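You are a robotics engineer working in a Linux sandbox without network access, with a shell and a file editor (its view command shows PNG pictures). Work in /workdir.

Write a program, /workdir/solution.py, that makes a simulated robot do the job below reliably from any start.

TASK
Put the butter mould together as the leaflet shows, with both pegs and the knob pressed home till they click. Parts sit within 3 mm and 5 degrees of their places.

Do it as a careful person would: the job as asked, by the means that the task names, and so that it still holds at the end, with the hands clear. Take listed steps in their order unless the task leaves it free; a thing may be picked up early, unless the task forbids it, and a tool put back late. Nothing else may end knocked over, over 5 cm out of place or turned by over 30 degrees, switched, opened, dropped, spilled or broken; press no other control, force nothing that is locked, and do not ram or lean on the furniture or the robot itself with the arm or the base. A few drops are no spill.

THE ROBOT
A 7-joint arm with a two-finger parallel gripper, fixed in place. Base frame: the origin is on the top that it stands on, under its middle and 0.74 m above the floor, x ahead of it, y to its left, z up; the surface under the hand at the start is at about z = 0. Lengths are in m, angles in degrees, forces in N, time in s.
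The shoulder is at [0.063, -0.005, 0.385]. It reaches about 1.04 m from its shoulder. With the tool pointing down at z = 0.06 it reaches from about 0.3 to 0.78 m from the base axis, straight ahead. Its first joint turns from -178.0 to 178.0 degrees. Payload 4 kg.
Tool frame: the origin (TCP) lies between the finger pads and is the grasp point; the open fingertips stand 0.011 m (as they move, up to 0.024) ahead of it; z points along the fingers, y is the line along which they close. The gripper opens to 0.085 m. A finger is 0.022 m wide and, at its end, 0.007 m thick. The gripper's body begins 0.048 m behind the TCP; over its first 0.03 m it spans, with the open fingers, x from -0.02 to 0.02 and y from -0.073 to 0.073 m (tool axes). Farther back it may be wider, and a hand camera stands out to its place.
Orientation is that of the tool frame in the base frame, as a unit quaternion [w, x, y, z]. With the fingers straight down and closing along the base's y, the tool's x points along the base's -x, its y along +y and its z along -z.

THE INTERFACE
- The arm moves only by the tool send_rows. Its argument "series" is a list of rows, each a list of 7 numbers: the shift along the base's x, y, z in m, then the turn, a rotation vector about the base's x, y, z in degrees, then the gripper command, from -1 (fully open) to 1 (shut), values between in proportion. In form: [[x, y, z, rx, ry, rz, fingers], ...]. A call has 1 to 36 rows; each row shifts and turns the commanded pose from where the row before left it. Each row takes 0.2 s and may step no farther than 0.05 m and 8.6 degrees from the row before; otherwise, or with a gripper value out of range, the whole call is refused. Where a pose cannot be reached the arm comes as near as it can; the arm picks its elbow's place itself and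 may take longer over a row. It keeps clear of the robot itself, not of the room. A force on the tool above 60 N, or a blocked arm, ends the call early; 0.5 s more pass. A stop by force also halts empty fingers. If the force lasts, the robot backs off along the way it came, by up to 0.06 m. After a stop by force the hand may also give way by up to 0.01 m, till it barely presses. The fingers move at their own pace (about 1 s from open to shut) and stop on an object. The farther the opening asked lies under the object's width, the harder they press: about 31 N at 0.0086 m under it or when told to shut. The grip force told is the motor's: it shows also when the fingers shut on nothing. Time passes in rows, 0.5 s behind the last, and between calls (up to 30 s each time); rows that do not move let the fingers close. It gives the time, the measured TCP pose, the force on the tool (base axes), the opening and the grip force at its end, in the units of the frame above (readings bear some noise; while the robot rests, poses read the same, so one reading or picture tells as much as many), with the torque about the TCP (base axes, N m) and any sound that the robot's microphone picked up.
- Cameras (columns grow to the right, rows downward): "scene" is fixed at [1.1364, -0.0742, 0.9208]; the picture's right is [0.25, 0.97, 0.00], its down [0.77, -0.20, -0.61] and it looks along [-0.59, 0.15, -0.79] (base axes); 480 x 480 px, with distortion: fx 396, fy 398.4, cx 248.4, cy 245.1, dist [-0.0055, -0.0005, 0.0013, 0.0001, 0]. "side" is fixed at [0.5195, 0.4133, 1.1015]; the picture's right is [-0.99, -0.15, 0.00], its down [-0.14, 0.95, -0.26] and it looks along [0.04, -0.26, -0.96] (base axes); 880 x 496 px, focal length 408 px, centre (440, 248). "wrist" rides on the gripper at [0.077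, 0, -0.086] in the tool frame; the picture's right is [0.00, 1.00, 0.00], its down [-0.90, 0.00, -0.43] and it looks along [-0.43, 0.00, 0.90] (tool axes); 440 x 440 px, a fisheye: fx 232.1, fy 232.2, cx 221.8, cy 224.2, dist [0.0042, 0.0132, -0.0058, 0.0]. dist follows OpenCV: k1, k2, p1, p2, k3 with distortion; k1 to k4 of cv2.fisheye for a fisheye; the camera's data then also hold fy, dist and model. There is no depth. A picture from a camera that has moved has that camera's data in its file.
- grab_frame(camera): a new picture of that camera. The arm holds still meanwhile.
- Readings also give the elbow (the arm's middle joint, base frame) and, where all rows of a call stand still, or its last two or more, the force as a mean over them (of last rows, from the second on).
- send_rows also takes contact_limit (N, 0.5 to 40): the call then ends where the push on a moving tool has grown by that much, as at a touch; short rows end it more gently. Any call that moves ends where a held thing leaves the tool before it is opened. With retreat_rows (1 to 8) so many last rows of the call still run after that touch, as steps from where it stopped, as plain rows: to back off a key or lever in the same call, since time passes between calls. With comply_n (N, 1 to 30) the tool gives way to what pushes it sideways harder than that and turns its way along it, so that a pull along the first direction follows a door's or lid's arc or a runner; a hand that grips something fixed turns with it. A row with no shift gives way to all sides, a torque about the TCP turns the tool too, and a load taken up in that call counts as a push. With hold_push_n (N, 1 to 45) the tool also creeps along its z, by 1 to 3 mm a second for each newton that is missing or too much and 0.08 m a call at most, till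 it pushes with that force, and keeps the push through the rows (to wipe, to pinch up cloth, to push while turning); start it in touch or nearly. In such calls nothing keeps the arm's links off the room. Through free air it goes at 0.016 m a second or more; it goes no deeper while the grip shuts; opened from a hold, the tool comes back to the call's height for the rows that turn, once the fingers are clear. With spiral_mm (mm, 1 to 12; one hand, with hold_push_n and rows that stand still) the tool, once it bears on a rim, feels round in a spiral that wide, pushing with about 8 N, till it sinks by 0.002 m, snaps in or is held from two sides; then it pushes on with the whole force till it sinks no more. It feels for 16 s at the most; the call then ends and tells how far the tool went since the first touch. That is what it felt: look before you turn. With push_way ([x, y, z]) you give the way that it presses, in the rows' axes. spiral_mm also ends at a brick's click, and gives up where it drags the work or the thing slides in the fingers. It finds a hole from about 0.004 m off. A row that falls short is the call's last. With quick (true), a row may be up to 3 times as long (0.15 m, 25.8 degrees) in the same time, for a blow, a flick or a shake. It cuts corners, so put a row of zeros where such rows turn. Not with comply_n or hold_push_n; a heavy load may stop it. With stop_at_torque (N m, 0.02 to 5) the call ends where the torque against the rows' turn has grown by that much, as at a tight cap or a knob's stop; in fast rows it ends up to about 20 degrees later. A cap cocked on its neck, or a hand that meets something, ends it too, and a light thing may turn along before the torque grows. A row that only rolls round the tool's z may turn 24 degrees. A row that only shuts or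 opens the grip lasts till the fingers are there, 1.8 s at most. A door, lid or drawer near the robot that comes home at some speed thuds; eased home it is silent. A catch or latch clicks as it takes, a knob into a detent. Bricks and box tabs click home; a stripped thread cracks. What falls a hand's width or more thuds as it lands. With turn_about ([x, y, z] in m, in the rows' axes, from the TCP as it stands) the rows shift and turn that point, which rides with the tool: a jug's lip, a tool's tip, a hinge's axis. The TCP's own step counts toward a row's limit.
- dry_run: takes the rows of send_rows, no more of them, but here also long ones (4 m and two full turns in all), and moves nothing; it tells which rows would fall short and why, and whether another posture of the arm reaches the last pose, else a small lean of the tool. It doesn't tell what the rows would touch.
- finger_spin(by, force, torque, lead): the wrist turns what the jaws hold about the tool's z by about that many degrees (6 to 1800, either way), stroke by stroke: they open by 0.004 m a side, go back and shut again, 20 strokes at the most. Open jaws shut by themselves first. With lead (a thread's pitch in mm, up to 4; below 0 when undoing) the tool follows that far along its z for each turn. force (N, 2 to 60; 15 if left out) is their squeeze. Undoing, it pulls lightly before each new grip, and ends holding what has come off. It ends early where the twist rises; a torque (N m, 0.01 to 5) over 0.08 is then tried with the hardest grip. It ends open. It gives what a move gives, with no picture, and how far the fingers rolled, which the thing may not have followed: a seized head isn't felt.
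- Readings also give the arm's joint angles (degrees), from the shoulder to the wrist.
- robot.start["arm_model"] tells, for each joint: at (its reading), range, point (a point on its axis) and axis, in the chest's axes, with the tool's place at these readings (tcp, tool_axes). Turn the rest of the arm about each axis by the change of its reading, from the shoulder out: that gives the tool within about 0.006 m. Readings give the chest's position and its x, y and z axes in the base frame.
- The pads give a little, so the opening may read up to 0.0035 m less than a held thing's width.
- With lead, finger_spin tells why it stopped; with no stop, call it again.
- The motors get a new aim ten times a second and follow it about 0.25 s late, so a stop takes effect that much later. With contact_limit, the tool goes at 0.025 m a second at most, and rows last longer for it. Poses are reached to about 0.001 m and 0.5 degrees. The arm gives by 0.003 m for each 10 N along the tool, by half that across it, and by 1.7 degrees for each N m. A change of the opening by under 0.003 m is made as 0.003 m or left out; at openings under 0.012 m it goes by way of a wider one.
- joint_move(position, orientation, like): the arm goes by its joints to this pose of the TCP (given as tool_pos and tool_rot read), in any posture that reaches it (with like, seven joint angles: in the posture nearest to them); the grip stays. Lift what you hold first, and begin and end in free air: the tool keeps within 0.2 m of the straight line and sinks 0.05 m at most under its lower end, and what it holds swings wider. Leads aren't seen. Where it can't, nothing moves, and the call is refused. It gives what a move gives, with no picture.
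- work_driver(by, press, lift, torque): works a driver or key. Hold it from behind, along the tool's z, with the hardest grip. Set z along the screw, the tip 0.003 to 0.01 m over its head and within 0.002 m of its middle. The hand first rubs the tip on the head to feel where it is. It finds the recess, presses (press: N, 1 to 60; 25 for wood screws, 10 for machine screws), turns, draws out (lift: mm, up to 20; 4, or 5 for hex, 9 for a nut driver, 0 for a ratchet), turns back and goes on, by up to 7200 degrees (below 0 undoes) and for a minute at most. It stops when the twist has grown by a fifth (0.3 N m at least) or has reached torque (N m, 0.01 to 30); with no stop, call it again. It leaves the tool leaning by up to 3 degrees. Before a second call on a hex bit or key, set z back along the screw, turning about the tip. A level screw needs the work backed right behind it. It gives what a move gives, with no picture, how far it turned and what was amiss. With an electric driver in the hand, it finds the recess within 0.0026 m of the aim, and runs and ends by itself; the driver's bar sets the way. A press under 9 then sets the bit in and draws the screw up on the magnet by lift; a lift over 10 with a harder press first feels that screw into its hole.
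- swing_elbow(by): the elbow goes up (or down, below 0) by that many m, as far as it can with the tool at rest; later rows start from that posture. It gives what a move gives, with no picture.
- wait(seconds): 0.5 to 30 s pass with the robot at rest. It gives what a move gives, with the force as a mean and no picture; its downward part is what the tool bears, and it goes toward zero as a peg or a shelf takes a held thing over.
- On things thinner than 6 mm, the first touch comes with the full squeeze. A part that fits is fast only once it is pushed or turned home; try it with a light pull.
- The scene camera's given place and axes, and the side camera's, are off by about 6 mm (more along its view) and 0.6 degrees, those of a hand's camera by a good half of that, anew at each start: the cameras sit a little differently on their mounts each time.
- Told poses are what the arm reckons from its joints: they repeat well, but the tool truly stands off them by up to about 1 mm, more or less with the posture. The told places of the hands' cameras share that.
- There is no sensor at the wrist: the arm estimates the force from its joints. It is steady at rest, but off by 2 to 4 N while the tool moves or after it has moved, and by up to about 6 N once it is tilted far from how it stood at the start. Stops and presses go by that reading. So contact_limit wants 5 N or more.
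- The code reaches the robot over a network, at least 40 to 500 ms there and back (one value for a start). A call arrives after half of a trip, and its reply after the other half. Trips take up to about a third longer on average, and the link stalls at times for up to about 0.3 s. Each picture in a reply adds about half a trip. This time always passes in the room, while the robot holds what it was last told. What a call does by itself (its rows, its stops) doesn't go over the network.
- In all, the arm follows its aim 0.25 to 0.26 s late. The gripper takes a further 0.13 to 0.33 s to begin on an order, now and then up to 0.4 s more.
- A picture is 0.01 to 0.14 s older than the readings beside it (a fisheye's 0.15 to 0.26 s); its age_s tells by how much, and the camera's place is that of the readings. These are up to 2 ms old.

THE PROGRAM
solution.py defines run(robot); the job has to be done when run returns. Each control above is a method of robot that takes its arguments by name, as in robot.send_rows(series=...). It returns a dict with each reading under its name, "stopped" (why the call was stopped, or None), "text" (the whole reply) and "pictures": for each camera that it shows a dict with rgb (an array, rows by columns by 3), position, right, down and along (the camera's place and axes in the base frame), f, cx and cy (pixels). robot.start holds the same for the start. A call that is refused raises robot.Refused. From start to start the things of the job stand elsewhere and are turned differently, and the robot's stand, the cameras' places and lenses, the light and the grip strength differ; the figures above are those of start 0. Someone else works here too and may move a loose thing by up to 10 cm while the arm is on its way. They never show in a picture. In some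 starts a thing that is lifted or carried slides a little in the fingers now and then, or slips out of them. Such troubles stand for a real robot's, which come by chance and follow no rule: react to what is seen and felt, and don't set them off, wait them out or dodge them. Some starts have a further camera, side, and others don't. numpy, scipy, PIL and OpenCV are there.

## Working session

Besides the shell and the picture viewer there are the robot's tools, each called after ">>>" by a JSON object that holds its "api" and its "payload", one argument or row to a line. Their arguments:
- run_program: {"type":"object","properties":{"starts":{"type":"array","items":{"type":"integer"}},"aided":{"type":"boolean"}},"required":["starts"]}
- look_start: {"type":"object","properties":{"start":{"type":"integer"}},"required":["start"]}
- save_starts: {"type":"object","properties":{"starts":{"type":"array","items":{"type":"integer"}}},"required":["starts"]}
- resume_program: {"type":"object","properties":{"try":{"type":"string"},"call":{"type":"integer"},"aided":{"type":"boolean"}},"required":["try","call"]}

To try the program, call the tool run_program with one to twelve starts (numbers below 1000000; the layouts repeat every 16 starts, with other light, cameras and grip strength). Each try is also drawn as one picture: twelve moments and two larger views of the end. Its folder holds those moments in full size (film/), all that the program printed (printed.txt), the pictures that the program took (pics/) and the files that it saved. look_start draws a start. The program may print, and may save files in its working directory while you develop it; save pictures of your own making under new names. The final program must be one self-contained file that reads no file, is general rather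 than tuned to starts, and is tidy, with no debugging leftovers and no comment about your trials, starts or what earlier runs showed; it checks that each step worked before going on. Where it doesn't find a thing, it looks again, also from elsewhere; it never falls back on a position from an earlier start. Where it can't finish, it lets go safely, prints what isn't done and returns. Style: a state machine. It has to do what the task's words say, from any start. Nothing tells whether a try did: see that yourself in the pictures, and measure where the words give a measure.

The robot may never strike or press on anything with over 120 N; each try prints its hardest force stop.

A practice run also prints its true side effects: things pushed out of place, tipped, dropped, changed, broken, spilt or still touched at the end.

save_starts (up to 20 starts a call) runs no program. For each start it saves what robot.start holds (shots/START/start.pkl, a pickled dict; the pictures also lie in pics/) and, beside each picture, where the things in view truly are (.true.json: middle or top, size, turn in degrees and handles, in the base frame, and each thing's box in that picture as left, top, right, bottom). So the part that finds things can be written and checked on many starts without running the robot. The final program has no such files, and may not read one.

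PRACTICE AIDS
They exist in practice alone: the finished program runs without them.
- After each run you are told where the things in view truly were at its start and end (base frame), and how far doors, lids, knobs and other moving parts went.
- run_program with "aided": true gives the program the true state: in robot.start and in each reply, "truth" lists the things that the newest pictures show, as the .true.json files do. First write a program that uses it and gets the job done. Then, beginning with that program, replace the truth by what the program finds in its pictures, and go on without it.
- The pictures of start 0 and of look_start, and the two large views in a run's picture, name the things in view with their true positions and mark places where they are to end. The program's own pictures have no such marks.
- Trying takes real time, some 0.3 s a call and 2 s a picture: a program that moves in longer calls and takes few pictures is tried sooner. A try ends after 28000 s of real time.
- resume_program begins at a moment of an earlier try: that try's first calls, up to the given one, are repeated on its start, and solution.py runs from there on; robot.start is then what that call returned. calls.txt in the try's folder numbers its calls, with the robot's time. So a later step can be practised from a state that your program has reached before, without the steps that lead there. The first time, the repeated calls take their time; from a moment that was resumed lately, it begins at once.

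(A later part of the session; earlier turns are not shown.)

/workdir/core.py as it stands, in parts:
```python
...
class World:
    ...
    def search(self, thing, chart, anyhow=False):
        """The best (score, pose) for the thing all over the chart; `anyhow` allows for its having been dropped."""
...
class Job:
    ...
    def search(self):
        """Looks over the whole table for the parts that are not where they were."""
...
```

>>> {"api": "run_program", "payload": {
  "starts": [101,111,112,113,114,115,116,118],
  "aided": false
}}

```text
start 101: the program ran to its end; ended at 856 s after 481 calls; force stops 0; side effects: none; picture: runs/024_start101/film.png
truly, at the start (base frame, m): butter mould base middle [0.553, 0.064, 0.045], turned 135.0 degrees; long side middle [0.713, -0.16, 0.04], turned 135.0 degrees; short end middle [0.789, -0.083, 0.037], turned 135.0 degrees; long side middle [0.751, -0.121, 0.04], turned 135.0 degrees; short end middle [0.827, -0.045, 0.037], turned 135.0 degrees; carved block middle [0.422, 0.243, 0.018], turned 135.0 degrees; plunger middle [0.334, 0.33, 0.052], turned 135.0 degrees; yoke middle [0.316, 0.224, 0.022], turned 135.0 degrees; stop collar middle [0.524, 0.345, 0.006], turned 180.0 degrees; yoke peg middle [0.502, 0.283, 0.031], turned 135.0 degrees; yoke peg middle [0.452, 0.416, 0.009], turned -95.0 degrees; plunger knob middle [0.3, 0.445, 0.015], turned 110.0 degrees; butter board middle [0.378, 0.286, 0.013], turned 135.0 degrees
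truly, at the end (base frame, m): butter mould base middle [0.553, 0.064, 0.045], turned 135.0 degrees; long side middle [0.576, 0.087, 0.058], turned 135.0 degrees; short end middle [0.593, 0.024, 0.061], turned -135.0 degrees; long side middle [0.531, 0.041, 0.058], turned 135.0 degrees; short end middle [0.513, 0.104, 0.061], turned 45.0 degrees; carved block middle [0.553, 0.064, 0.036], turned 135.0 degrees; plunger middle [0.554, 0.064, 0.09], turned 136.0 degrees; yoke middle [0.554, 0.064, 0.096], turned 135.0 degrees; stop collar middle [0.554, 0.064, 0.108], turned 180.0 degrees; yoke peg middle [0.621, -0.004, 0.097], turned 136.0 degrees; yoke peg middle [0.485, 0.132, 0.097], turned -44.0 degrees; plunger knob middle [0.554, 0.064, 0.137], turned 65.0 degrees; slotted board middle [0.77, -0.102, 0.009], turned 135.0 degrees; butter board middle [0.378, 0.286, 0.013], turned 135.0 degrees
The butter mould is put together.
| | recover inspect | | | | | | | lay_down locate | | | t856 MB 463

start 111: the program ran to its end; ended at 769 s after 432 calls; force stops 0; side effects: none; picture: runs/024_start111/film.png
truly, at the start (base frame, m): butter mould base middle [0.42, 0.132, 0.045], turned -134.0 degrees; long side middle [0.599, -0.165, 0.04], turned 140.0 degrees; short end middle [0.668, -0.082, 0.037], turned 140.0 degrees; long side middle [0.634, -0.124, 0.04], turned 140.0 degrees; short end middle [0.703, -0.041, 0.037], turned 140.0 degrees; carved block middle [0.287, 0.238, 0.018], turned 133.0 degrees; plunger middle [0.156, 0.468, 0.044], turned 29.0 degrees; yoke middle [0.18, 0.223, 0.022], turned 133.0 degrees; stop collar middle [0.336, 0.356, 0.014], turned 41.0 degrees; yoke peg middle [0.218, 0.291, 0.017], turned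 132.0 degrees; yoke peg middle [0.258, 0.332, 0.017], turned 20.0 degrees; plunger knob middle [0.239, 0.479, 0.018], turned 41.0 degrees; butter board middle [0.244, 0.283, 0.013], turned 133.0 degrees
truly, at the end (base frame, m): butter mould base middle [0.42, 0.132, 0.045], turned -134.0 degrees; long side middle [0.443, 0.111, 0.058], turned -134.0 degrees; short end middle [0.38, 0.093, 0.061], turned 136.0 degrees; long side middle [0.397, 0.155, 0.058], turned -134.0 degrees; short end middle [0.458, 0.174, 0.061], turned 136.0 degrees; carved block middle [0.42, 0.133, 0.036], turned 46.0 degrees; yoke middle [0.42, 0.132, 0.096], turned 46.0 degrees; stop collar middle [0.42, 0.132, 0.108], turned 42.0 degrees; yoke peg middle [0.353, 0.063, 0.097], turned 94.0 degrees; yoke peg middle [0.486, 0.201, 0.097], turned 77.0 degrees; plunger knob middle [0.42, 0.133, 0.137], turned 34.0 degrees; butter board middle [0.244, 0.283, 0.013], turned 133.0 degrees; slotted board middle [0.651, -0.103, 0.009], turned 140.0 degrees
The butter mould is put together.
| | | | | | | | | | | | t769 MB 332

start 112: the program ran to its end; ended at 954 s after 462 calls; force stops 0; side effects: none; picture: runs/024_start112/film.png
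truly, at the start (base frame, m): butter mould base middle [0.516, 0.092, 0.045], turned 135.0 degrees; long side middle [0.676, -0.13, 0.04], turned 134.0 degrees; short end middle [0.753, -0.055, 0.037], turned 134.0 degrees; long side middle [0.714, -0.093, 0.04], turned 134.0 degrees; short end middle [0.792, -0.017, 0.037], turned 134.0 degrees; carved block middle [0.407, 0.252, 0.018], turned -30.0 degrees; plunger middle [0.299, 0.366, 0.052], turned 135.0 degrees; yoke middle [0.281, 0.26, 0.022], turned 135.0 degrees; stop collar middle [0.471, 0.376, 0.011], turned -61.0 degrees; yoke peg middle [0.467, 0.318, 0.031], turned 135.0 degrees; yoke peg middle [0.422, 0.432, 0.009], turned -47.0 degrees; plunger knob middle [0.311, 0.436, 0.023], turned -40.0 degrees; butter board middle [0.343, 0.322, 0.013], turned 135.0 degrees
truly, at the end (base frame, m): butter mould base middle [0.516, 0.092, 0.045], turned 135.0 degrees; long side middle [0.539, 0.115, 0.058], turned 135.0 degrees; short end middle [0.556, 0.053, 0.061], turned -135.0 degrees; long side middle [0.493, 0.069, 0.058], turned 135.0 degrees; short end middle [0.476, 0.132, 0.061], turned -135.0 degrees; carved block middle [0.517, 0.092, 0.036], turned -45.0 degrees; plunger middle [0.517, 0.092, 0.09], turned 135.0 degrees; yoke middle [0.517, 0.092, 0.096], turned 135.0 degrees; stop collar middle [0.517, 0.092, 0.108], turned -62.0 degrees; yoke peg middle [0.584, 0.024, 0.097], turned 135.0 degrees; yoke peg middle [0.448, 0.16, 0.097], turned 73.0 degrees; plunger knob middle [0.517, 0.092, 0.137], turned -56.0 degrees; slotted board middle [0.734, -0.074, 0.009], turned 134.0 degrees; butter board middle [0.343, 0.322, 0.013], turned 135.0 degrees
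The butter mould is put together.
| | | | | | locate | | | lay_down locate | | | t954 MB 329

start 113: the program ran to its end; ended at 910 s after 490 calls; force stops 1, the hardest at 70 N; side effects: none; picture: runs/024_start113/film.png
truly, at the start (base frame, m): butter mould base middle [0.524, 0.105, 0.045], turned 138.0 degrees; long side middle [0.684, -0.12, 0.04], turned 135.0 degrees; short end middle [0.761, -0.044, 0.037], turned 135.0 degrees; long side middle [0.722, -0.082, 0.04], turned 135.0 degrees; short end middle [0.799, -0.006, 0.037], turned 135.0 degrees; carved block middle [0.41, 0.296, 0.018], turned 147.0 degrees; plunger middle [0.267, 0.439, 0.05], turned -37.0 degrees; yoke middle [0.281, 0.26, 0.022], turned 135.0 degrees; stop collar middle [0.354, 0.378, 0.014], turned -114.0 degrees; yoke peg middle [0.443, 0.458, 0.009], turned -146.0 degrees; yoke peg middle [0.485, 0.347, 0.017], turned -2.0 degrees; plunger knob middle [0.362, 0.495, 0.015], turned -65.0 degrees; butter board middle [0.343, 0.322, 0.013], turned 135.0 degrees
truly, at the end (base frame, m): butter mould base middle [0.524, 0.105, 0.045], turned 138.0 degrees; long side middle [0.546, 0.129, 0.058], turned 138.0 degrees; short end middle [0.566, 0.067, 0.061], turned -132.0 degrees; long side middle [0.503, 0.081, 0.058], turned 138.0 degrees; short end middle [0.482, 0.143, 0.061], turned -132.0 degrees; carved block middle [0.524, 0.106, 0.036], turned 138.0 degrees; plunger middle [0.525, 0.105, 0.09], turned -42.0 degrees; yoke middle [0.525, 0.105, 0.096], turned 138.0 degrees; stop collar middle [0.525, 0.106, 0.108], turned -108.0 degrees; yoke peg middle [0.452, 0.169, 0.097], turned -159.0 degrees; yoke peg middle [0.596, 0.041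, 0.097], turned -118.0 degrees; plunger knob middle [0.525, 0.105, 0.137], turned -70.0 degrees; slotted board middle [0.741, -0.063, 0.009], turned 135.0 degrees; butter board middle [0.343, 0.322, 0.013], turned 135.0 degrees
The butter mould is put together.
| | | | | | | | lay_down locate | recover inspect | | | t910 MB 474

start 114: the program ran to its end; ended at 803 s after 452 calls; force stops 0; side effects: none; picture: runs/024_start114/film.png
truly, at the start (base frame, m): butter mould base middle [0.516, 0.021, 0.045], turned 135.0 degrees; long side middle [0.697, -0.213, 0.04], turned 141.0 degrees; short end middle [0.765, -0.129, 0.037], turned 141.0 degrees; long side middle [0.731, -0.171, 0.04], turned 141.0 degrees; short end middle [0.798, -0.087, 0.037], turned 141.0 degrees; carved block middle [0.402, 0.199, 0.018], turned -127.0 degrees; plunger middle [0.158, 0.319, 0.044], turned 130.0 degrees; yoke middle [0.281, 0.189, 0.022], turned 135.0 degrees; stop collar middle [0.331, 0.24, 0.014], turned -78.0 degrees; yoke peg middle [0.434, 0.351, 0.011], turned 56.0 degrees; yoke peg middle [0.481, 0.27, 0.017], turned 140.0 degrees; plunger knob middle [0.314, 0.428, 0.015], turned 117.0 degrees; butter board middle [0.343, 0.251, 0.013], turned 135.0 degrees
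truly, at the end (base frame, m): butter mould base middle [0.516, 0.021, 0.045], turned 135.0 degrees; long side middle [0.539, 0.044, 0.058], turned 135.0 degrees; short end middle [0.556, -0.018, 0.061], turned -135.0 degrees; long side middle [0.493, -0.001, 0.058], turned 135.0 degrees; short end middle [0.477, 0.061, 0.061], turned -135.0 degrees; carved block middle [0.516, 0.021, 0.036], turned -45.0 degrees; plunger middle [0.517, 0.022, 0.09], turned 135.0 degrees; yoke middle [0.517, 0.021, 0.096], turned 135.0 degrees; stop collar middle [0.517, 0.022, 0.108], turned -79.0 degrees; yoke peg middle [0.448, 0.089, 0.097], turned 55.0 degrees; yoke peg middle [0.584, -0.047, 0.097], turned 96.0 degrees; plunger knob middle [0.517, 0.022, 0.137], turned 118.0 degrees; butter board middle [0.343, 0.251, 0.013], turned 135.0 degrees; slotted board middle [0.748, -0.15, 0.009], turned 141.0 degrees
The butter mould is put together.
| | | | | | | | lay_down locate | locate | | | t803 MB 340

start 115: the program ran to its end; ended at 1153 s after 551 calls; force stops 0; side effects: none; picture: runs/024_start115/film.png
truly, at the start (base frame, m): butter mould base middle [0.539, 0.126, 0.045], turned 129.0 degrees; long side middle [0.66, -0.124, 0.04], turned 135.0 degrees; short end middle [0.737, -0.048, 0.037], turned 135.0 degrees; long side middle [0.699, -0.086, 0.04], turned 135.0 degrees; short end middle [0.775, -0.01, 0.037], turned 135.0 degrees; carved block middle [0.387, 0.278, 0.018], turned 135.0 degrees; plunger middle [0.299, 0.366, 0.052], turned 135.0 degrees; yoke middle [0.281, 0.26, 0.022], turned 135.0 degrees; stop collar middle [0.364, 0.402, 0.014], turned -121.0 degrees; yoke peg middle [0.429, 0.306, 0.017], turned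 -77.0 degrees; yoke peg middle [0.503, 0.373, 0.009], turned 75.0 degrees; plunger knob middle [0.251, 0.491, 0.015], turned 77.0 degrees; leaflet middle [0.472, -0.326, 0.133], turned 135.0 degrees; slotted board middle [0.718, -0.067, 0.009], turned 135.0 degrees
truly, at the end (base frame, m): butter mould base middle [0.539, 0.126, 0.045], turned 129.0 degrees; long side middle [0.564, 0.146, 0.058], turned 129.0 degrees; short end middle [0.575, 0.082, 0.061], turned -141.0 degrees; long side middle [0.514, 0.106, 0.058], turned 129.0 degrees; short end middle [0.504, 0.169, 0.061], turned -141.0 degrees; carved block middle [0.539, 0.126, 0.036], turned 129.0 degrees; plunger middle [0.54, 0.127, 0.09], turned 129.0 degrees; yoke middle [0.54, 0.126, 0.096], turned 129.0 degrees; stop collar middle [0.54, 0.127, 0.108], turned -126.0 degrees; yoke peg middle [0.6, 0.052, 0.097], turned -92.0 degrees; yoke peg middle [0.479, 0.2, 0.097], turned 100.0 degrees; plunger knob middle [0.54, 0.127, 0.137], turned -50.0 degrees; slotted board middle [0.718, -0.067, 0.009], turned 135.0 degrees; butter board middle [0.343, 0.322, 0.013], turned 135.0 degrees
The butter mould is put together.
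| | | | | | | recover inspect | lay_down locate | | align | recover inspect inspect lay_down locate | t1153 MB 464

start 116: the program ran to its end; ended at 854 s after 468 calls; force stops 0; side effects: none; picture: runs/024_start116/film.png
truly, at the start (base frame, m): butter mould base middle [0.468, 0.122, 0.045], turned -134.0 degrees; long side middle [0.651, -0.141, 0.04], turned 132.0 degrees; short end middle [0.731, -0.069, 0.037], turned 132.0 degrees; long side middle [0.691, -0.105, 0.04], turned 132.0 degrees; short end middle [0.771, -0.033, 0.037], turned 132.0 degrees; carved block middle [0.385, 0.255, 0.018], turned 130.0 degrees; plunger middle [0.264, 0.33, 0.052], turned 135.0 degrees; yoke middle [0.245, 0.224, 0.022], turned 135.0 degrees; stop collar middle [0.402, 0.397, 0.006], turned 128.0 degrees; yoke peg middle [0.474, 0.317, 0.009], turned 143.0 degrees; yoke peg middle [0.396, 0.318, 0.031], turned 135.0 degrees; plunger knob middle [0.206, 0.444, 0.015], turned 48.0 degrees; leaflet middle [0.395, -0.366, 0.133], turned 142.0 degrees; slotted board middle [0.711, -0.087, 0.009], turned 132.0 degrees
truly, at the end (base frame, m): butter mould base middle [0.468, 0.122, 0.045], turned -134.0 degrees; long side middle [0.491, 0.1, 0.058], turned -134.0 degrees; short end middle [0.429, 0.082, 0.061], turned 135.0 degrees; long side middle [0.445, 0.145, 0.058], turned -135.0 degrees; short end middle [0.507, 0.162, 0.061], turned 136.0 degrees; carved block middle [0.467, 0.122, 0.036], turned -134.0 degrees; plunger middle [0.468, 0.122, 0.09], turned 45.0 degrees; yoke middle [0.468, 0.122, 0.096], turned 46.0 degrees; stop collar middle [0.468, 0.123, 0.108], turned 137.0 degrees; yoke peg middle [0.535, 0.19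, 0.097], turned -16.0 degrees; yoke peg middle [0.4, 0.053, 0.097], turned 135.0 degrees; plunger knob middle [0.468, 0.122, 0.137], turned 18.0 degrees; butter board middle [0.308, 0.286, 0.013], turned 135.0 degrees; slotted board middle [0.711, -0.087, 0.009], turned 132.0 degrees
The butter mould is put together.
| | | align | | | | | inspect | locate locate | | | t854 MB 479

start 118: the program ran to its end; ended at 1011 s after 512 calls; force stops 0; side effects: none; picture: runs/024_start118/film.png
truly, at the start (base frame, m): butter mould base middle [0.536, 0.064, 0.045], turned 138.0 degrees; long side middle [0.7, -0.196, 0.04], turned 136.0 degrees; short end middle [0.776, -0.119, 0.037], turned 136.0 degrees; long side middle [0.738, -0.158, 0.04], turned 136.0 degrees; short end middle [0.813, -0.08, 0.037], turned 136.0 degrees; carved block middle [0.387, 0.207, 0.018], turned 135.0 degrees; plunger middle [0.299, 0.295, 0.052], turned 135.0 degrees; yoke middle [0.251, 0.238, 0.022], turned 138.0 degrees; stop collar middle [0.406, 0.378, 0.01], turned -23.0 degrees; yoke peg middle [0.404, 0.279, 0.017], turned 44.0 degrees; yoke peg middle [0.428, 0.319, 0.017], turned 96.0 degrees; plunger knob middle [0.215, 0.378, 0.015], turned -173.0 degrees; leaflet middle [0.41, -0.376, 0.133], turned 139.0 degrees
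truly, at the end (base frame, m): butter mould base middle [0.479, 0.011, 0.045], turned 137.0 degrees; long side middle [0.501, 0.035, 0.058], turned 137.0 degrees; short end middle [0.52, -0.027, 0.061], turned -133.0 degrees; long side middle [0.457, -0.012, 0.058], turned 137.0 degrees; short end middle [0.438, 0.05, 0.061], turned 47.0 degrees; carved block middle [0.479, 0.011, 0.036], turned 137.0 degrees; plunger middle [0.479, 0.012, 0.09], turned 137.0 degrees; yoke middle [0.479, 0.011, 0.096], turned 137.0 degrees; stop collar middle [0.48, 0.012, 0.108], turned -19.0 degrees; yoke peg middle [0.549, -0.054, 0.097], turned -51.0 degrees; yoke peg middle [0.409, 0.077, 0.097], turned 67.0 degrees; plunger knob middle [0.479, 0.012, 0.137], turned -166.0 degrees; butter board middle [0.343, 0.251, 0.013], turned 135.0 degrees; slotted board middle [0.757, -0.138, 0.009], turned 136.0 degrees; leaflet middle [0.41, -0.376, 0.133], turned 139.0 degrees
The butter mould is put together.
calibrate | | | | | | | | lay_down locate | lay_down locate | | inspect | t1011 MB 423
```

```bash
cd /workdir; grep -n "STOP" runs/024_start113/log.txt | grep -v "touch" | cut -c1-260; n=$(grep -n "^recover" runs/024_start113/log.txt | head -1 | cut -d: -f1); sed -n "$((n-28)),$((n+22))p" runs/024_start113/log.txt | cut -c1-230; echo ======; head -14 runs/024_start118/log.txt | cut -c1-200
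```

```text
229:    send 6 {} t663 z174.4 off [ -0.5   0.4 -42.6] F [-0.1 -0.5  1. ] w0.0 STOP row 4: the held thing left the tool heard: thud
267:    send 4 {'hold_push_n': 45} t782 z142.2 off [-2.9 -0.5 -7.9] F [-0.5 -0.4  2.4] w0.0 STOP row 4: the force on the tool passed its limit at 70 N (the readings are from after the stop) heard: snap
    held 
insert peg t593.8 pic 89
    lowered [ 0.26 -0.  ] to 19.8: 20.1
    lowered [0. 0.] to 14.0: 14.6
    at [ 0.1  0.  14.6 -0.   0.1  0.1]
release peg t599.9 pic 89
check peg t605.6 pic 89
    in_place True 0.9 mm 0.1 deg 
press peg t605.6 pic 90
    send 1 {} t613 z193.3 off [-0.1 -0.   0.3] F [ 0.9  0.2 -0.5] w0.0  
    send 36 {'contact_limit': 20} t620 z142.3 off [ 0.9  0.5 29.6] F [0.3 0.1 1.5] w0.0 STOP row 23: touch heard: snap
check peg t624.8 pic 90
end_step peg t624.8 pic 90
begin_step peg t624.8 pic 90
choose peg t624.8 pic 90
locate peg t624.8 pic 90
    track peg 1.39 [442. 458.  10.] by [ 0. -1.  2.] tilt 90.8
assess peg t634.5 pic 92
plan_grip peg t634.5 pic 92
    plan 12.9 direct True w18 open 28 tilt 46 tcp [19.  0. 44.]
approach peg t634.5 pic 92
grasp peg t648.6 pic 93
    send 1 {} t657 z28.6 off [-0.1  0.2  0.2] F [ 0.8 -0.8  1.9] w17.9  
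lift peg t657.1 pic 93
    part  [-0.2  0.  -0.   0.  -0.1 -0. ] 
carry peg t661.3 pic 95
    send 6 {} t663 z174.4 off [ -0.5   0.4 -42.6] F [-0.1 -0.5  1. ] w0.0 STOP row 4: the held thing left the tool heard: thud
    stance 5.6 tilt 45 early 14
recover peg t662.8 pic 95
    send 1 {} t664 z174.3 off [-0.1  0.  -0.1] F [-0.3 -1.   1.4] w0.0  
inspect peg t668.0 pic 95
    recog 1.38 spot [443. 458.  20.] 6 views (array([439., 472.,   8.]), 'on mould', array([ 309., -217.,    8.]), 'up', array([-1.  , -0.  ,  0.02])) []
    cpu 15.2
assess peg t689.3 pic 101
plan_grip peg t689.3 pic 101
    plan 13.5 direct True w18 open 28 tilt 44 tcp [19.  0. 44.]
approach peg t689.3 pic 101
grasp peg t716.4 pic 102
    send 1 {} t725 z27.9 off [-0.1  0.5  0.3] F [-0.1 -1.   0.9] w17.7  
lift peg t724.8 pic 102
    part  [-1.3  0.  -0.5 -0.   0.1 -0. ] 
carry peg t729.2 pic 104
    stance 5.8 tilt 45 early 14
align peg t739.3 pic 104
    mould True [ 0.87 -1.05 -0.08  0.24]
    hole [ 0.02 -0.04]
    hole [ 0.09 -0.01]
    held 
insert peg t745.0 pic 107
    lowered [ 0.09 -0.01] to 19.8: 19.8
    send 5 {'contact_limit': 8} t751 z134.3 off [-0.   0.2  3.5] F [ 1.8 -0.1 -0.8] w17.7 STOP row 5: touch 
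======
survey  t0.0 pic 0
    cpu 23.9
calibrate  t27.9 pic 7
    mould True [ 6.9  78.69  0.02 -1.3 ]
    mount [ 1.45  1.12 -0.48 -0.14  0.17 -0.03] datum 0.00 missing []
calibrate  t91.8 pic 13
    mount [ 1.79  0.97 -0.58 -0.18  0.16 -0.02] datum -0.17 missing []
begin_step  t143.0 pic 19
choose  t143.0 pic 19
locate carved block t143.0 pic 19
    track carved block 1.44 [387. 207.  18.] by [-0. -1.  0.] tilt 0.0
assess carved block t154.5 pic 21
plan_grip carved block t154.5 pic 21
    plan 2.6 direct True w51 open 61 tilt 0 tcp [-0.  0. 31.]
```

```bash
cd /workdir; for s in 101 115; do echo == $s; grep -n "^recover" -B7 -A6 runs/024_start$s/log.txt | cut -c1-230; done; cat ov.py
```

```text
== 101
34-plan_grip long side t151.2 pic 24
35-    plan 0.2 direct True w12 open 22 tilt 0 tcp [-0.  0. 63.]
36-approach long side t151.2 pic 24
37-grasp long side t157.3 pic 25
38-    send 1 {} t166 z71.2 off [-0.2 -0.2  0.1] F [ 0.6 -0.4 -0.4] w12.0  
39-lift long side t165.6 pic 25
40-    send 8 {} t168 z96.2 off [ 0.1 -0.4  1.1] F [ 1.7  0.5 -1.2] w0.0 STOP row 8: the held thing left the tool 
41:recover long side t168.1 pic 26
42-    send 1 {} t169 z96.1 off [ 0.  -0.1 -0.1] F [ 1.7  0.5 -1.4] w0.0  
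43-inspect long side t173.0 pic 26
44-    recog 1.55 spot [ 713. -160.   20.] 6 views (array([ 713., -160.,   40.]), 'on mould', array([-272.,   47.,   40.]), 'up', array([0., 0., 1.])) []
45-    cpu 17.5
46-assess long side t187.2 pic 32
47-plan_grip long side t187.2 pic 32
== 115
152-plan_grip yoke t455.0 pic 69
153-    plan 1.7 direct True w50 open 60 tilt 0 tcp [ 0.  0. -8.]
154-approach yoke t455.0 pic 69
155-grasp yoke t464.4 pic 70
156-    send 1 {} t474 z36.6 off [0.4 0.2 0.1] F [-0.7  0.7 -1.4] w50.2  
157-lift yoke t473.9 pic 70
158-    send 7 {} t479 z110.3 off [ 0.4  0.1 -0.2] F [ 0.5  0.  -2. ] w38.3 STOP row 7: the held thing left the tool 
159:recover yoke t478.7 pic 71
160-    send 1 {} t480 z110.0 off [ 0.  -0.1 -0.3] F [ 0.5  0.  -1.9] w0.0  
161-inspect yoke t484.1 pic 71
162-    recog 1.70 spot [282. 260.  20.] 6 views (array([283., 261.,  22.]), 'on mould', array([267., 113.,  22.]), 'up', array([ 0., -0., -1.])) []
163-    cpu 20.6
164-assess yoke t504.6 pic 77
165-    track collar 0.43 [364. 402.  14.] by [0. 0. 0.] tilt 0.0
--
296-plan_grip knob t901.7 pic 119
297-    plan 0.2 direct True w35 open 45 tilt 0 tcp [-0.  0. 30.]
298-approach knob t901.7 pic 119
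299-grasp knob t914.8 pic 120
300-    send 1 {} t924 z31.3 off [0.3 0.3 0.6] F [0.3 0.9 0.3] w35.3  
301-lift knob t924.1 pic 120
302-    send 7 {} t928 z97.9 off [-0.2 -0.4 -6.7] F [ 0.9  0.  -1.7] w0.0 STOP row 6: the held thing left the tool 
303:recover knob t928.5 pic 121
304-    send 1 {} t930 z97.9 off [0.  0.1 0. ] F [ 1.   0.3 -1.8] w0.0  
305-inspect knob t933.9 pic 121
306-    recog 1.38 spot [252. 492.  20.] 6 views (array([311., 504.,  15.]), 'on mould', array([437., -63.,  14.]), 'up', array([-0.,  0., -1.])) []
307-    cpu 14.9
308-inspect knob t956.2 pic 127
309-    recog 1.58 spot [311. 504.  20.] 6 views (array([311., 504.,  15.]), 'on mould', array([437., -63.,  14.]), 'up', array([ 0.,  0., -1.])) []
from dev import *
import sys,tools
L=load(sys.argv[1]); ims=[]
for n in sys.argv[2:]:
    e=L[int(n)]; v=view_of(e); im=draw(v,[t for t in things_of(e) if np.linalg.norm(t.middle-v.eye)<.6],3)[:960,120:1200]
    cv2.putText(im,'%s %s'%(n,e['state']),(5,40),0,1.3,(255,255,0),2); ims.append(cv2.resize(im,None,fx=(.5 if len(sys.argv)>6 else .7),fy=(.5 if len(sys.argv)>6 else .7),interpolation=cv2.INTER_AREA))
tools.sheet(ims,min(len(ims),2 if len(ims)<=4 else 3),'/workdir/v/ov.jpg',1)
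```

```bash
cd /workdir; sed -n 255,270p runs/024_start113/log.txt | cut -c1-200; python - <<'E'
import glob,re,collections
C=collections.Counter()
for f in sorted(glob.glob('runs/0[12]*/log.txt')):
    L=open(f).read().split('\n')
    for i,l in enumerate(L):
        if l.startswith('press '):
            j=i+1; seq=[]
            while j<len(L) and L[j].startswith('  '):
                m=re.search(r"\{'(contact_limit|hold_push_n)': (\d+)",L[j])
                if m: seq.append(m[2]+('!' if 'snap' in L[j] else '')+('LIMIT' if 'passed its limit' in L[j] else ''))
                j+=1
            C[l.split()[1],' '.join(seq)]+=1
            if '45' in ' '.join(seq): print(f,l,[re.sub(r'.*?t\d+ ','',x)[:70] for x in L[i+2:j] if 'limit' in x or 'push' in x])
for k,v in sorted(C.items()): print(k,v)
E
grep -h "passed its limit" runs/0[12]*/log.txt | cut -c1-200
```

```text
    send 5 {'contact_limit': 8} t755 z134.3 off [-0.5  0.4  3.5] F [-2.5 -1.   5.1] w17.7  
    lowered [1.3 0. ] to 14.0: 17.5
    lowered [0.65 1.13] to 14.0: 13.7
    at [ 0.6 -0.7 13.7  0.1 -0.1  0. ]
release peg t758.4 pic 107
check peg t764.4 pic 107
    in_place True 1.2 mm 0.6 deg 
press peg t764.4 pic 108
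    send 1 {} t772 z193.4 off [-0.1  0.2  0.4] F [ 0.3 -1.   0.6] w0.0  
    send 36 {'contact_limit': 20} t778 z151.7 off [ 3.3  0.2 39.1] F [ 0.3 -0.3  2. ] w0.0 STOP row 17: touch 
    send 4 {'hold_push_n': 30} t779 z150.5 off [ 4.3  0.3 -1.2] F [ 0.4 -4.1 28.9] w0.0  
    send 4 {'hold_push_n': 45} t780 z150.1 off [ 0.3  0.2 -0.4] F [-4.1 -6.2 45.8] w0.0  
    send 4 {'hold_push_n': 45} t782 z142.2 off [-2.9 -0.5 -7.9] F [-0.5 -0.4  2.4] w0.0 STOP row 4: the force on the tool passed its limit at 70 N (the readings are from after the stop) heard: snap
check peg t787.1 pic 108
end_step peg t787.1 pic 108
begin_step peg t787.1 pic 108
runs/014_start11/log.txt press peg robot t796 pic 86 ['off [ 5.88 -2.41 29.31  0.32 -0.92 -0.29] F [-0.8 -0.3  0.9] w0.0 gf 2', 'off [ 7.3  -2.2  -0.4   0.22 -1.16 -0.  ] F [-6.1 -5.2 40.3] w0.0 gf 2', 'off [ 1.9   1.2   0.    0.13 -0.34  0.  ] F [-4.1 -3.6 43.9] w0.0 gf 2']
runs/015_start11/log.txt press peg t605.4 pic 84 ['z142.9 off [ 0.2  0.8 29.7] F [-0.2 -0.1  0. ] w0.0 STOP row 23: touch', 'z142.6 off [ 0.7 -0.2 -0.3] F [-9.5 -2.7 31.1] w0.0  ', 'z142.5 off [ 0.1  0.  -0.1] F [-14.7  -3.8  46.3] w0.0  ', 'z142.5 off [0.1 0.  0. ] F [-14.6  -3.9  46.3] w0.0  ']
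runs/015_start11/log.txt press peg t624.0 pic 85 ['z142.9 off [ 0.3 -0.3 30. ] F [-1.9 -0.9  0.9] w0.0 STOP row 23: touch', 'z142.6 off [ 0.4  0.1 -0.3] F [-10.6  -2.9  29.6] w0.0  ', 'z142.4 off [ 0.1 -0.1 -0.2] F [-16.6  -3.9  46.6] w0.0  ', 'z142.4 off [0.1 0.1 0. ] F [-15.9  -3.8  44.9] w0.0  ']
runs/015_start11/log.txt press peg t721.5 pic 97 ['z143.3 off [ 0.5 -0.6 30.4] F [-1.2  0.2 -0.8] w0.0 STOP row 22: touch', 'z142.8 off [ 0.3  0.4 -0.5] F [-6.7 -4.  31.5] w0.0  ', 'z142.5 off [-0.1 -0.1 -0.3] F [-9.7 -5.9 44.8] w0.0  ', 'z142.5 off [0. 0. 0.] F [-9.7 -5.9 44.8] w0.0  ']
runs/015_start11/log.txt press peg t743.4 pic 98 ['z142.8 off [ 0.4  0.4 29.8] F [-1.2  1.1  0.7] w0.0 STOP row 23: touch', 'z142.5 off [ 0.4 -0.1 -0.3] F [-7.2 -1.5 29.8] w0.0  ', 'z142.4 off [ 0.   0.  -0.1] F [-10.8  -3.6  45.6] w0.0  ', 'z142.4 off [0. 0. 0.] F [-10.8  -3.6  45.7] w0.0  ']
runs/015_start11/log.txt press knob t884.2 pic 116 ['z174.9 off [ 0.9  0.3 29.6] F [-1.9 -1.9  0.7] w0.0 STOP row 23: touch', 'z174.4 off [ 0.5  0.1 -0.5] F [-8.7 -3.5 31.2] w0.0  ', 'z174.3 off [ 0.   0.3 -0.1] F [-12.6  -5.1  45.4] w0.0  ', 'z174.3 off [ 0.  -0.1  0. ] F [-12.5  -5.   45.3] w0.0  ']
runs/015_start11/log.txt press knob t902.8 pic 117 ['z174.9 off [ 0.4  0.3 29.8] F [-1.3  0.   2.1] w0.0 STOP row 23: touch', 'z174.4 off [ 0.2  0.3 -0.5] F [-7.8 -2.9 31.1] w0.0  ', 'z174.3 off [ 0.1  0.1 -0.1] F [-11.7  -4.3  45.3] w0.0  ', 'z174.3 off [0. 0. 0.] F [-11.7  -4.4  45.3] w0.0  ']
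runs/015_start15/log.txt press peg t819.1 pic 96 ['z143.1 off [-0.9  0.5 30.2] F [ 0.4 -0.7  1.7] w0.0 STOP row 21: touch', 'z142.7 off [ 0.9 -0.4 -0.4] F [-4.7 -1.1 30.7] w0.0  ', 'z142.5 off [ 0.   0.  -0.2] F [-7.2 -1.8 46.9] w0.0  ', 'z142.5 off [0. 0. 0.] F [-6.8 -1.6 44.4] w0.0  ']
runs/015_start15/log.txt press peg t843.8 pic 97 ['z142.9 off [ 1.1  0.6 30.1] F [-0.7  0.4  1.4] w0.0 STOP row 21: touch', 'z142.6 off [ 0.2  0.  -0.3] F [-3.1 -0.2 29. ] w0.0  ', 'z142.4 off [ 0.1  0.1 -0.2] F [-5.8 -0.9 45.3] w0.0  ', 'z142.4 off [0. 0. 0.] F [-5.6 -0.9 45. ] w0.0  ']
runs/015_start15/log.txt press peg t1044.6 pic 115 ['z143.1 off [ 0.7 -0.4 30.2] F [-1.2 -0.9  1.2] w0.0 STOP row 22: touch', 'z142.7 off [ 0.3  0.2 -0.4] F [-8.1 -5.7 29.9] w0.0  ', 'z142.5 off [-0.1  0.  -0.2] F [-12.5  -8.   45.9] w0.0  ', 'z142.5 off [0. 0. 0.] F [-12.5  -8.3  45.2] w0.0  ']
runs/015_start15/log.txt press peg t1069.1 pic 116 ['z142.7 off [ 0.1  0.4 29.7] F [-0.1  0.9  1.2] w0.0 STOP row 22: touch', 'z142.4 off [ 0.5  0.2 -0.3] F [-7.5 -3.8 30.2] w0.0  ', 'z142.3 off [ 0.   0.  -0.1] F [-11.5  -5.7  44. ] w0.0  ', 'z142.3 off [0. 0. 0.] F [-10.9  -4.7  43.8] w0.0  ']
runs/021_start39/log.txt press peg t1918.3 pic 227 ['z142.1 off [ 6.1  1.4 29.1] F [-0.8 -0.1  2.8] w0.0 STOP row 23: touch', 'z135.7 off [ 6.3  4.  -6.4] F [ 5.2  2.  21.9] w0.0  ', 'z125.7 off [ -2.4  -2.5 -10. ] F [-2.1 -3.3 41.9] w0.0  ', 'z125.7 off [0. 0. 0.] F [-3.3 -4.  46.8] w0.0  ']
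runs/021_start39/log.txt press peg t1942.0 pic 228 ['z125.7 off [-0.6  0.1 12.8] F [-1.5 -0.3  1.8] w0.0 STOP row 32: touch', 'z125.6 off [ 0.   0.  -0.1] F [-6.6 -3.6 29.8] w0.0  ', 'z125.6 off [0. 0. 0.] F [-9.6 -5.4 44.3] w0.0  ', 'z125.6 off [0. 0. 0.] F [-9.5 -5.3 44.5] w0.0  ']
runs/021_start40/log.txt press peg t1200.6 pic 146 ['z142.2 off [ 8.9  1.1 29.3] F [-0.3 -0.1  2.3] w0.0 STOP row 25: touch', 'z136.7 off [ 7.1  0.8 -5.5] F [ 4.7  0.3 23.3] w0.0  ', 'z126.4 off [  1.8  -0.1 -10.3] F [2.  0.2 1.9] w3.1 STOP row 4: the fo', 'z125.7 off [-0.2  0.6 -0.7] F [-10.6  -3.1  41.3] w0.0  stops so far: ']
runs/021_start40/log.txt press peg t1224.9 pic 147 ['z125.7 off [-0.7  0.1 12.9] F [ 0.3 -0.7  2. ] w0.0 STOP row 33: touch', 'z125.6 off [ 0.1 -0.1 -0.1] F [-6.8 -3.  30. ] w0.0  stops so far: 1, ', 'z125.6 off [0. 0. 0.] F [-10.6  -4.3  45.5] w0.0  stops so far: 1, the', 'z125.6 off [0. 0. 0.] F [-10.1  -4.1  43.4] w0.0  stops so far: 1, the']
runs/021_start41/log.txt press peg t894.4 pic 117 ['z152.5 off [ 3.6 -1.1 39.9] F [-2.6  2.9  3.4] w0.0 STOP row 18: touch', 'z151.3 off [ 4.3 -2.5 -1.2] F [-3.1  3.5 29.1] w0.0  ', 'z150.9 off [ 0.9  0.3 -0.4] F [-8.   4.7 44.2] w0.0  ', 'z150.9 off [0.5 0.  0. ] F [-7.7  4.3 45.7] w0.0  ']
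runs/023_start54/log.txt press peg t874.7 pic 110 ['z158.6 off [ 0.7 -0.5 45.7] F [ 0.4 -2.   4.1] w0.0 STOP row 14: touch', 'z158.1 off [ 3.7 -1.6 -0.5] F [-3.9 -4.  28.2] w0.0  ', 'z157.7 off [ 2.7 -0.1 -0.4] F [-7.2 -3.6 44.2] w0.0  ', 'z142.2 off [ -4.    1.8 -15.5] F [-12.7  -3.   45.3] w0.0  heard: snap']
runs/024_start113/log.txt press peg t764.4 pic 108 ['z151.7 off [ 3.3  0.2 39.1] F [ 0.3 -0.3  2. ] w0.0 STOP row 17: touch', 'z150.5 off [ 4.3  0.3 -1.2] F [ 0.4 -4.1 28.9] w0.0  ', 'z150.1 off [ 0.3  0.2 -0.4] F [-4.1 -6.2 45.8] w0.0  ', 'z142.2 off [-2.9 -0.5 -7.9] F [-0.5 -0.4  2.4] w0.0 STOP row 4: the fo']
('knob', '20 30 45 45') 1
('knob', '20 30!') 2
('knob', '20!') 23
('knob', '20! 30 45 45') 1
('peg', '') 1
('peg', '20 30 45 45') 8
('peg', '20 30 45 45!') 1
('peg', '20 30 45 45!LIMIT') 1
('peg', '20 30 45LIMIT 45') 1
('peg', '20 30!') 6
('peg', '20!') 45
('peg', '20! 30 45 45') 4
('peg', '30 45 45') 1
('peg', '40') 1
('peg', '40!') 1
    send 4 {'hold_push_n': 45} t1218 z126.4 off [  1.8  -0.1 -10.3] F [2.  0.2 1.9] w3.1 STOP row 4: the force on the tool passed its limit at 68 N (the readings are from after the stop) stops so far:
    send 4 {'hold_push_n': 45} t782 z142.2 off [-2.9 -0.5 -7.9] F [-0.5 -0.4  2.4] w0.0 STOP row 4: the force on the tool passed its limit at 70 N (the readings are from after the stop) heard: snap
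```

```bash
cd /workdir; awk '$2>760 && $2<790' runs/024_start113/calls.txt; cat > solution.py <<'E'
import numpy as np
np.set_printoptions(precision=1,suppress=True,linewidth=200)
def run(robot):
    r=robot.start; p0=np.array(r['tool_pos']); aim=p0.copy(); print('start',p0*1e3,r['tool_rot'],r['joint angles'])
    def go(d,n=1,**o):
        nonlocal r,aim
        r=robot.send_rows(series=[[*(np.array(d)/n),0,0,0,1.0]]*n,**o); aim+=d
        print('aim',(aim-p0)*1e3,'at',(np.array(r['tool_pos'])-p0)*1e3,'F',np.array(r['contact_force']),'M',np.array(r['torque'])*10,'q',(np.array(r['tool_rot'])*1000).round(),r['stopped'],'SNAP' if 'snap' in r['text'] else '')
    go([0,0,-0.011],4)
    for k in range(14):
        go([0,0,-0.0015],2)
        if 'snap' in r['text'] or r['contact_force'][2]>50: break
    go([0,0,0.04],4)
E
```

```text
406 762.6 s send_rows
407 764.4 s send_rows
408 764.5 s grab_frame
409 766.0 s send_rows
410 769.1 s joint_move
411 770.1 s send_rows
412 772.1 s send_rows
413 773.4 s send_rows
414 777.7 s send_rows
415 779.1 s send_rows
416 780.5 s send_rows
417 782.1 s send_rows
418 783.7 s send_rows
419 785.1 s send_rows
420 787.1 s send_rows
```

>>> {"api": "resume_program", "payload": {
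  "try": "runs/024_start113",
  "call": 413
}}

```text
start 113: the program ran to its end; ended at 791 s after 16 calls; force stops 0; side effects: none; picture: runs/025_start113/film.png
truly, at the start (base frame, m): butter mould base middle [0.524, 0.105, 0.045], turned 138.0 degrees; long side middle [0.684, -0.12, 0.04], turned 135.0 degrees; short end middle [0.761, -0.044, 0.037], turned 135.0 degrees; long side middle [0.722, -0.082, 0.04], turned 135.0 degrees; short end middle [0.799, -0.006, 0.037], turned 135.0 degrees; carved block middle [0.41, 0.296, 0.018], turned 147.0 degrees; plunger middle [0.267, 0.439, 0.05], turned -37.0 degrees; yoke middle [0.281, 0.26, 0.022], turned 135.0 degrees; stop collar middle [0.354, 0.378, 0.014], turned -114.0 degrees; yoke peg middle [0.443, 0.458, 0.009], turned -146.0 degrees; yoke peg middle [0.485, 0.347, 0.017], turned -2.0 degrees; plunger knob middle [0.362, 0.495, 0.015], turned -65.0 degrees; butter board middle [0.343, 0.322, 0.013], turned 135.0 degrees
truly, at the end (base frame, m): butter mould base middle [0.524, 0.105, 0.045], turned 138.0 degrees; long side middle [0.546, 0.129, 0.058], turned 138.0 degrees; short end middle [0.566, 0.067, 0.061], turned -132.0 degrees; long side middle [0.503, 0.081, 0.058], turned 138.0 degrees; short end middle [0.482, 0.143, 0.061], turned -132.0 degrees; carved block middle [0.524, 0.106, 0.036], turned 138.0 degrees; plunger middle [0.524, 0.105, 0.09], turned -42.0 degrees; yoke middle [0.524, 0.105, 0.096], turned 138.0 degrees; stop collar middle [0.354, 0.378, 0.014], turned -114.0 degrees; yoke peg middle [0.452, 0.169, 0.097], turned -167.0 degrees; yoke peg middle [0.596, 0.041, 0.097], turned -118.0 degrees; plunger knob middle [0.362,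 0.495, 0.015], turned -65.0 degrees; butter board middle [0.343, 0.322, 0.013], turned 135.0 degrees; slotted board middle [0.741, -0.063, 0.009], turned 135.0 degrees
start [452.7 169.2 164.3] [0.0, 0.777, 0.63, -0.001] [21.7, 35.4, -2.1, 108.6, 2.1, 36.1, 53.0]
aim [  0.   0. -11.] at [ 0.6  0.2 -9. ] F [ 0.7 -1.3  5.2] M [4.1 3.  1. ] q [  0. 777. 630.  -1.] None 
aim [  0.    0.  -12.5] at [  0.   -0.1 -10.1] F [ 0.  -0.6  6. ] M [2.6 1.9 1. ] q [  0. 777. 630.  -1.] None 
aim [  0.   0. -14.] at [  0.7   0.1 -10.6] F [ 0.  -1.3  8.9] M [2.7 2.6 0.8] q [  1. 776. 631.  -1.] None 
aim [  0.    0.  -15.5] at [  0.7   0.4 -11.1] F [-0.6 -1.3 11.3] M [2.5 1.9 0.7] q [  1. 776. 631.   0.] None 
aim [  0.   0. -17.] at [  0.9   0.2 -11.5] F [-0.4 -1.6 13.4] M [2.9 2.5 0.8] q [  1. 776. 631.   0.] None 
aim [  0.    0.  -18.5] at [  1.5   0.4 -12. ] F [-0.6 -2.  16.1] M [2.8 3.1 0.6] q [  1. 776. 631.   0.] None 
aim [  0.   0. -20.] at [  1.3   0.4 -12.3] F [-0.7 -2.  18.1] M [2.  2.7 0.6] q [  1. 777. 630.   1.] None 
aim [  0.    0.  -21.5] at [  2.1   0.3 -13.2] F [-0.9 -2.5 20.6] M [2.5 2.8 0.7] q [  2. 776. 631.   2.] None 
aim [  0.   0. -23.] at [  2.5   0.6 -13.3] F [-0.9 -3.1 21.3] M [2.2 2.8 0.5] q [  2. 777. 630.   2.] None 
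aim [  0.    0.  -24.5] at [  2.9   0.6 -13.3] F [-1.7 -3.1 25. ] M [1.2 1.8 0.5] q [  3. 776. 630.   2.] None 
aim [  0.   0. -26.] at [  2.9   0.7 -13.4] F [-2.3 -3.4 27.1] M [1.1 2.  0.6] q [  3. 776. 630.   2.] None 
aim [  0.    0.  -27.5] at [  3.3   0.8 -13.5] F [-2.9 -3.8 31.4] M [0.9 2.6 0.7] q [  3. 776. 630.   2.] None 
aim [  0.   0. -29.] at [  3.3   0.8 -13.6] F [-2.3 -3.8 33.1] M [1.  2.4 0.7] q [  4. 776. 630.   3.] None 
aim [  0.    0.  -30.5] at [  3.4   0.8 -13.6] F [-3.2 -4.3 37.2] M [0.7 2.8 0.7] q [  4. 777. 630.   3.] None 
aim [  0.   0. -32.] at [  0.5  -0.5 -22.5] F [-4.5 -4.3 25.2] M [1.3 2.1 0.5] q [  1. 777. 630.   0.] None SNAP
aim [0. 0. 8.] at [-0.5  0.2  6.7] F [ 1.  -0.7 -0.4] M [2.7 1.1 0.2] q [  0. 777. 630.  -1.] None
```

```bash
cd /workdir; cat > solution.py <<'E'
import numpy as np
np.set_printoptions(precision=1,suppress=True,linewidth=200)
def run(robot):
    r=robot.start; p0=np.array(r['tool_pos']); aim=p0.copy(); print('start',p0*1e3,r['tool_rot'],r['joint angles'])
    def go(d,n=1,**o):
        nonlocal r,aim
        r=robot.send_rows(series=[[*(np.array(d)/n),0,0,0,1.0]]*n,**o); aim+=d
        print('aim',(aim-p0)*1e3,'at',(np.array(r['tool_pos'])-p0)*1e3,'F',np.array(r['contact_force']),'M',np.array(r['torque'])*10,'q',(np.array(r['tool_rot'])*1000).round(),r['stopped'],'SNAP' if 'snap' in r['text'] else '')
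    go([0,0,-0.008],4)
    for k in range(18):
        e=p0-np.array(r['tool_pos'])
        go([e[0]*.8,e[1]*.8,-0.002],2)
        if 'snap' in r['text'] or r['contact_force'][2]>50: break
    for k in range(3): go([0,0,-0.003],2)
    go([0,0,0.04],4)
E
```

```text
(no output)
```

>>> {"api": "resume_program", "payload": {
  "try": "runs/024_start113",
  "call": 413
}}

```text
start 113: the program ran to its end; ended at 790 s after 15 calls; force stops 0; side effects: none; picture: runs/026_start113/film.png
truly, at the start (base frame, m): butter mould base middle [0.524, 0.105, 0.045], turned 138.0 degrees; long side middle [0.684, -0.12, 0.04], turned 135.0 degrees; short end middle [0.761, -0.044, 0.037], turned 135.0 degrees; long side middle [0.722, -0.082, 0.04], turned 135.0 degrees; short end middle [0.799, -0.006, 0.037], turned 135.0 degrees; carved block middle [0.41, 0.296, 0.018], turned 147.0 degrees; plunger middle [0.267, 0.439, 0.05], turned -37.0 degrees; yoke middle [0.281, 0.26, 0.022], turned 135.0 degrees; stop collar middle [0.354, 0.378, 0.014], turned -114.0 degrees; yoke peg middle [0.443, 0.458, 0.009], turned -146.0 degrees; yoke peg middle [0.485, 0.347, 0.017], turned -2.0 degrees; plunger knob middle [0.362, 0.495, 0.015], turned -65.0 degrees; butter board middle [0.343, 0.322, 0.013], turned 135.0 degrees
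truly, at the end (base frame, m): butter mould base middle [0.524, 0.105, 0.045], turned 138.0 degrees; long side middle [0.546, 0.129, 0.058], turned 138.0 degrees; short end middle [0.566, 0.067, 0.061], turned -132.0 degrees; long side middle [0.503, 0.081, 0.058], turned 138.0 degrees; short end middle [0.482, 0.143, 0.061], turned -132.0 degrees; plunger middle [0.524, 0.105, 0.09], turned -42.0 degrees; yoke middle [0.524, 0.105, 0.096], turned 138.0 degrees; stop collar middle [0.354, 0.378, 0.014], turned -114.0 degrees; yoke peg middle [0.452, 0.169, 0.097], turned -167.0 degrees; yoke peg middle [0.596, 0.041, 0.097], turned -118.0 degrees; plunger knob middle [0.362, 0.495, 0.015], turned -65.0 degrees; butter board middle [0.343, 0.322, 0.013], turned 135.0 degrees; slotted board middle [0.741, -0.063, 0.009], turned 135.0 degrees
start [452.7 169.2 164.3] [0.0, 0.777, 0.63, -0.001] [21.7, 35.4, -2.1, 108.6, 2.1, 36.1, 53.0]
aim [ 0.  0. -8.] at [ 0.3  0.2 -7.6] F [1.4 0.1 1.1] M [2.9 3.3 1.3] q [  0. 777. 630.  -1.] None 
aim [ -0.2  -0.2 -10. ] at [ 0.   0.1 -8.5] F [1.1 0.3 2.7] M [2.1 2.3 1.2] q [  0. 777. 630.  -1.] None 
aim [ -0.2  -0.2 -12. ] at [  0.4   0.2 -10.2] F [ 0.9 -0.1  4. ] M [2.2 2.1 1. ] q [  0. 777. 630.  -1.] None 
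aim [ -0.6  -0.4 -14. ] at [  0.    0.  -10.3] F [ 0.3 -0.5  6.8] M [2.3 1.6 0.9] q [  0. 777. 630.  -1.] None 
aim [ -0.6  -0.4 -16. ] at [ -0.1  -0.1 -11. ] F [ 0.  -1.2 10.5] M [2.9 2.  0.9] q [  1. 777. 630.   0.] None 
aim [ -0.5  -0.3 -18. ] at [  0.6  -0.3 -11.8] F [-0.8 -1.1 12.6] M [2.5 1.1 0.5] q [  1. 777. 630.   0.] None 
aim [ -1.   -0.1 -20. ] at [  0.8   0.1 -12.2] F [-1.4 -1.3 16.1] M [1.7 0.9 0.5] q [  1. 776. 631.   1.] None 
aim [ -1.6  -0.2 -22. ] at [  0.7  -0.1 -12.8] F [-0.9 -2.  18.1] M [2.1 0.1 0.4] q [  2. 777. 630.   2.] None 
aim [ -2.2  -0.1 -24. ] at [ -0.9  -0.2 -18.6] F [ 0.9 -2.7  9.7] M [2.6 3.4 1.1] q [  2. 777. 630.   0.] None 
aim [ -1.4   0.1 -26. ] at [ -0.5  -0.3 -20.1] F [ 0.6 -3.8 11.2] M [3.6 3.1 1.1] q [  2. 777. 630.  -1.] None 
aim [ -1.    0.3 -28. ] at [ -0.1   0.  -22. ] F [-1.1 -3.6 13.6] M [2.5 2.2 1.6] q [  1. 777. 630.  -2.] None SNAP
aim [ -1.    0.3 -31. ] at [ -0.2   0.  -22.1] F [-2.3 -4.  20.3] M [2.1 2.3 1.5] q [  2. 777. 630.  -1.] None 
aim [ -1.    0.3 -34. ] at [ -0.2  -0.1 -22.3] F [-4.  -4.9 26.6] M [2.4 2.7 1.6] q [  2. 777. 630.   0.] None 
aim [ -1.    0.3 -37. ] at [ -0.2  -0.1 -22.3] F [-5.2 -5.5 31.1] M [2.2 3.1 1.6] q [  2. 777. 630.   0.] None 
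aim [-1.   0.3  3. ] at [-1.3  0.7  3.4] F [-0.1 -1.1  0. ] M [ 3.1 -0.7 -0.1] q [ -1. 777. 630.   0.] None
```

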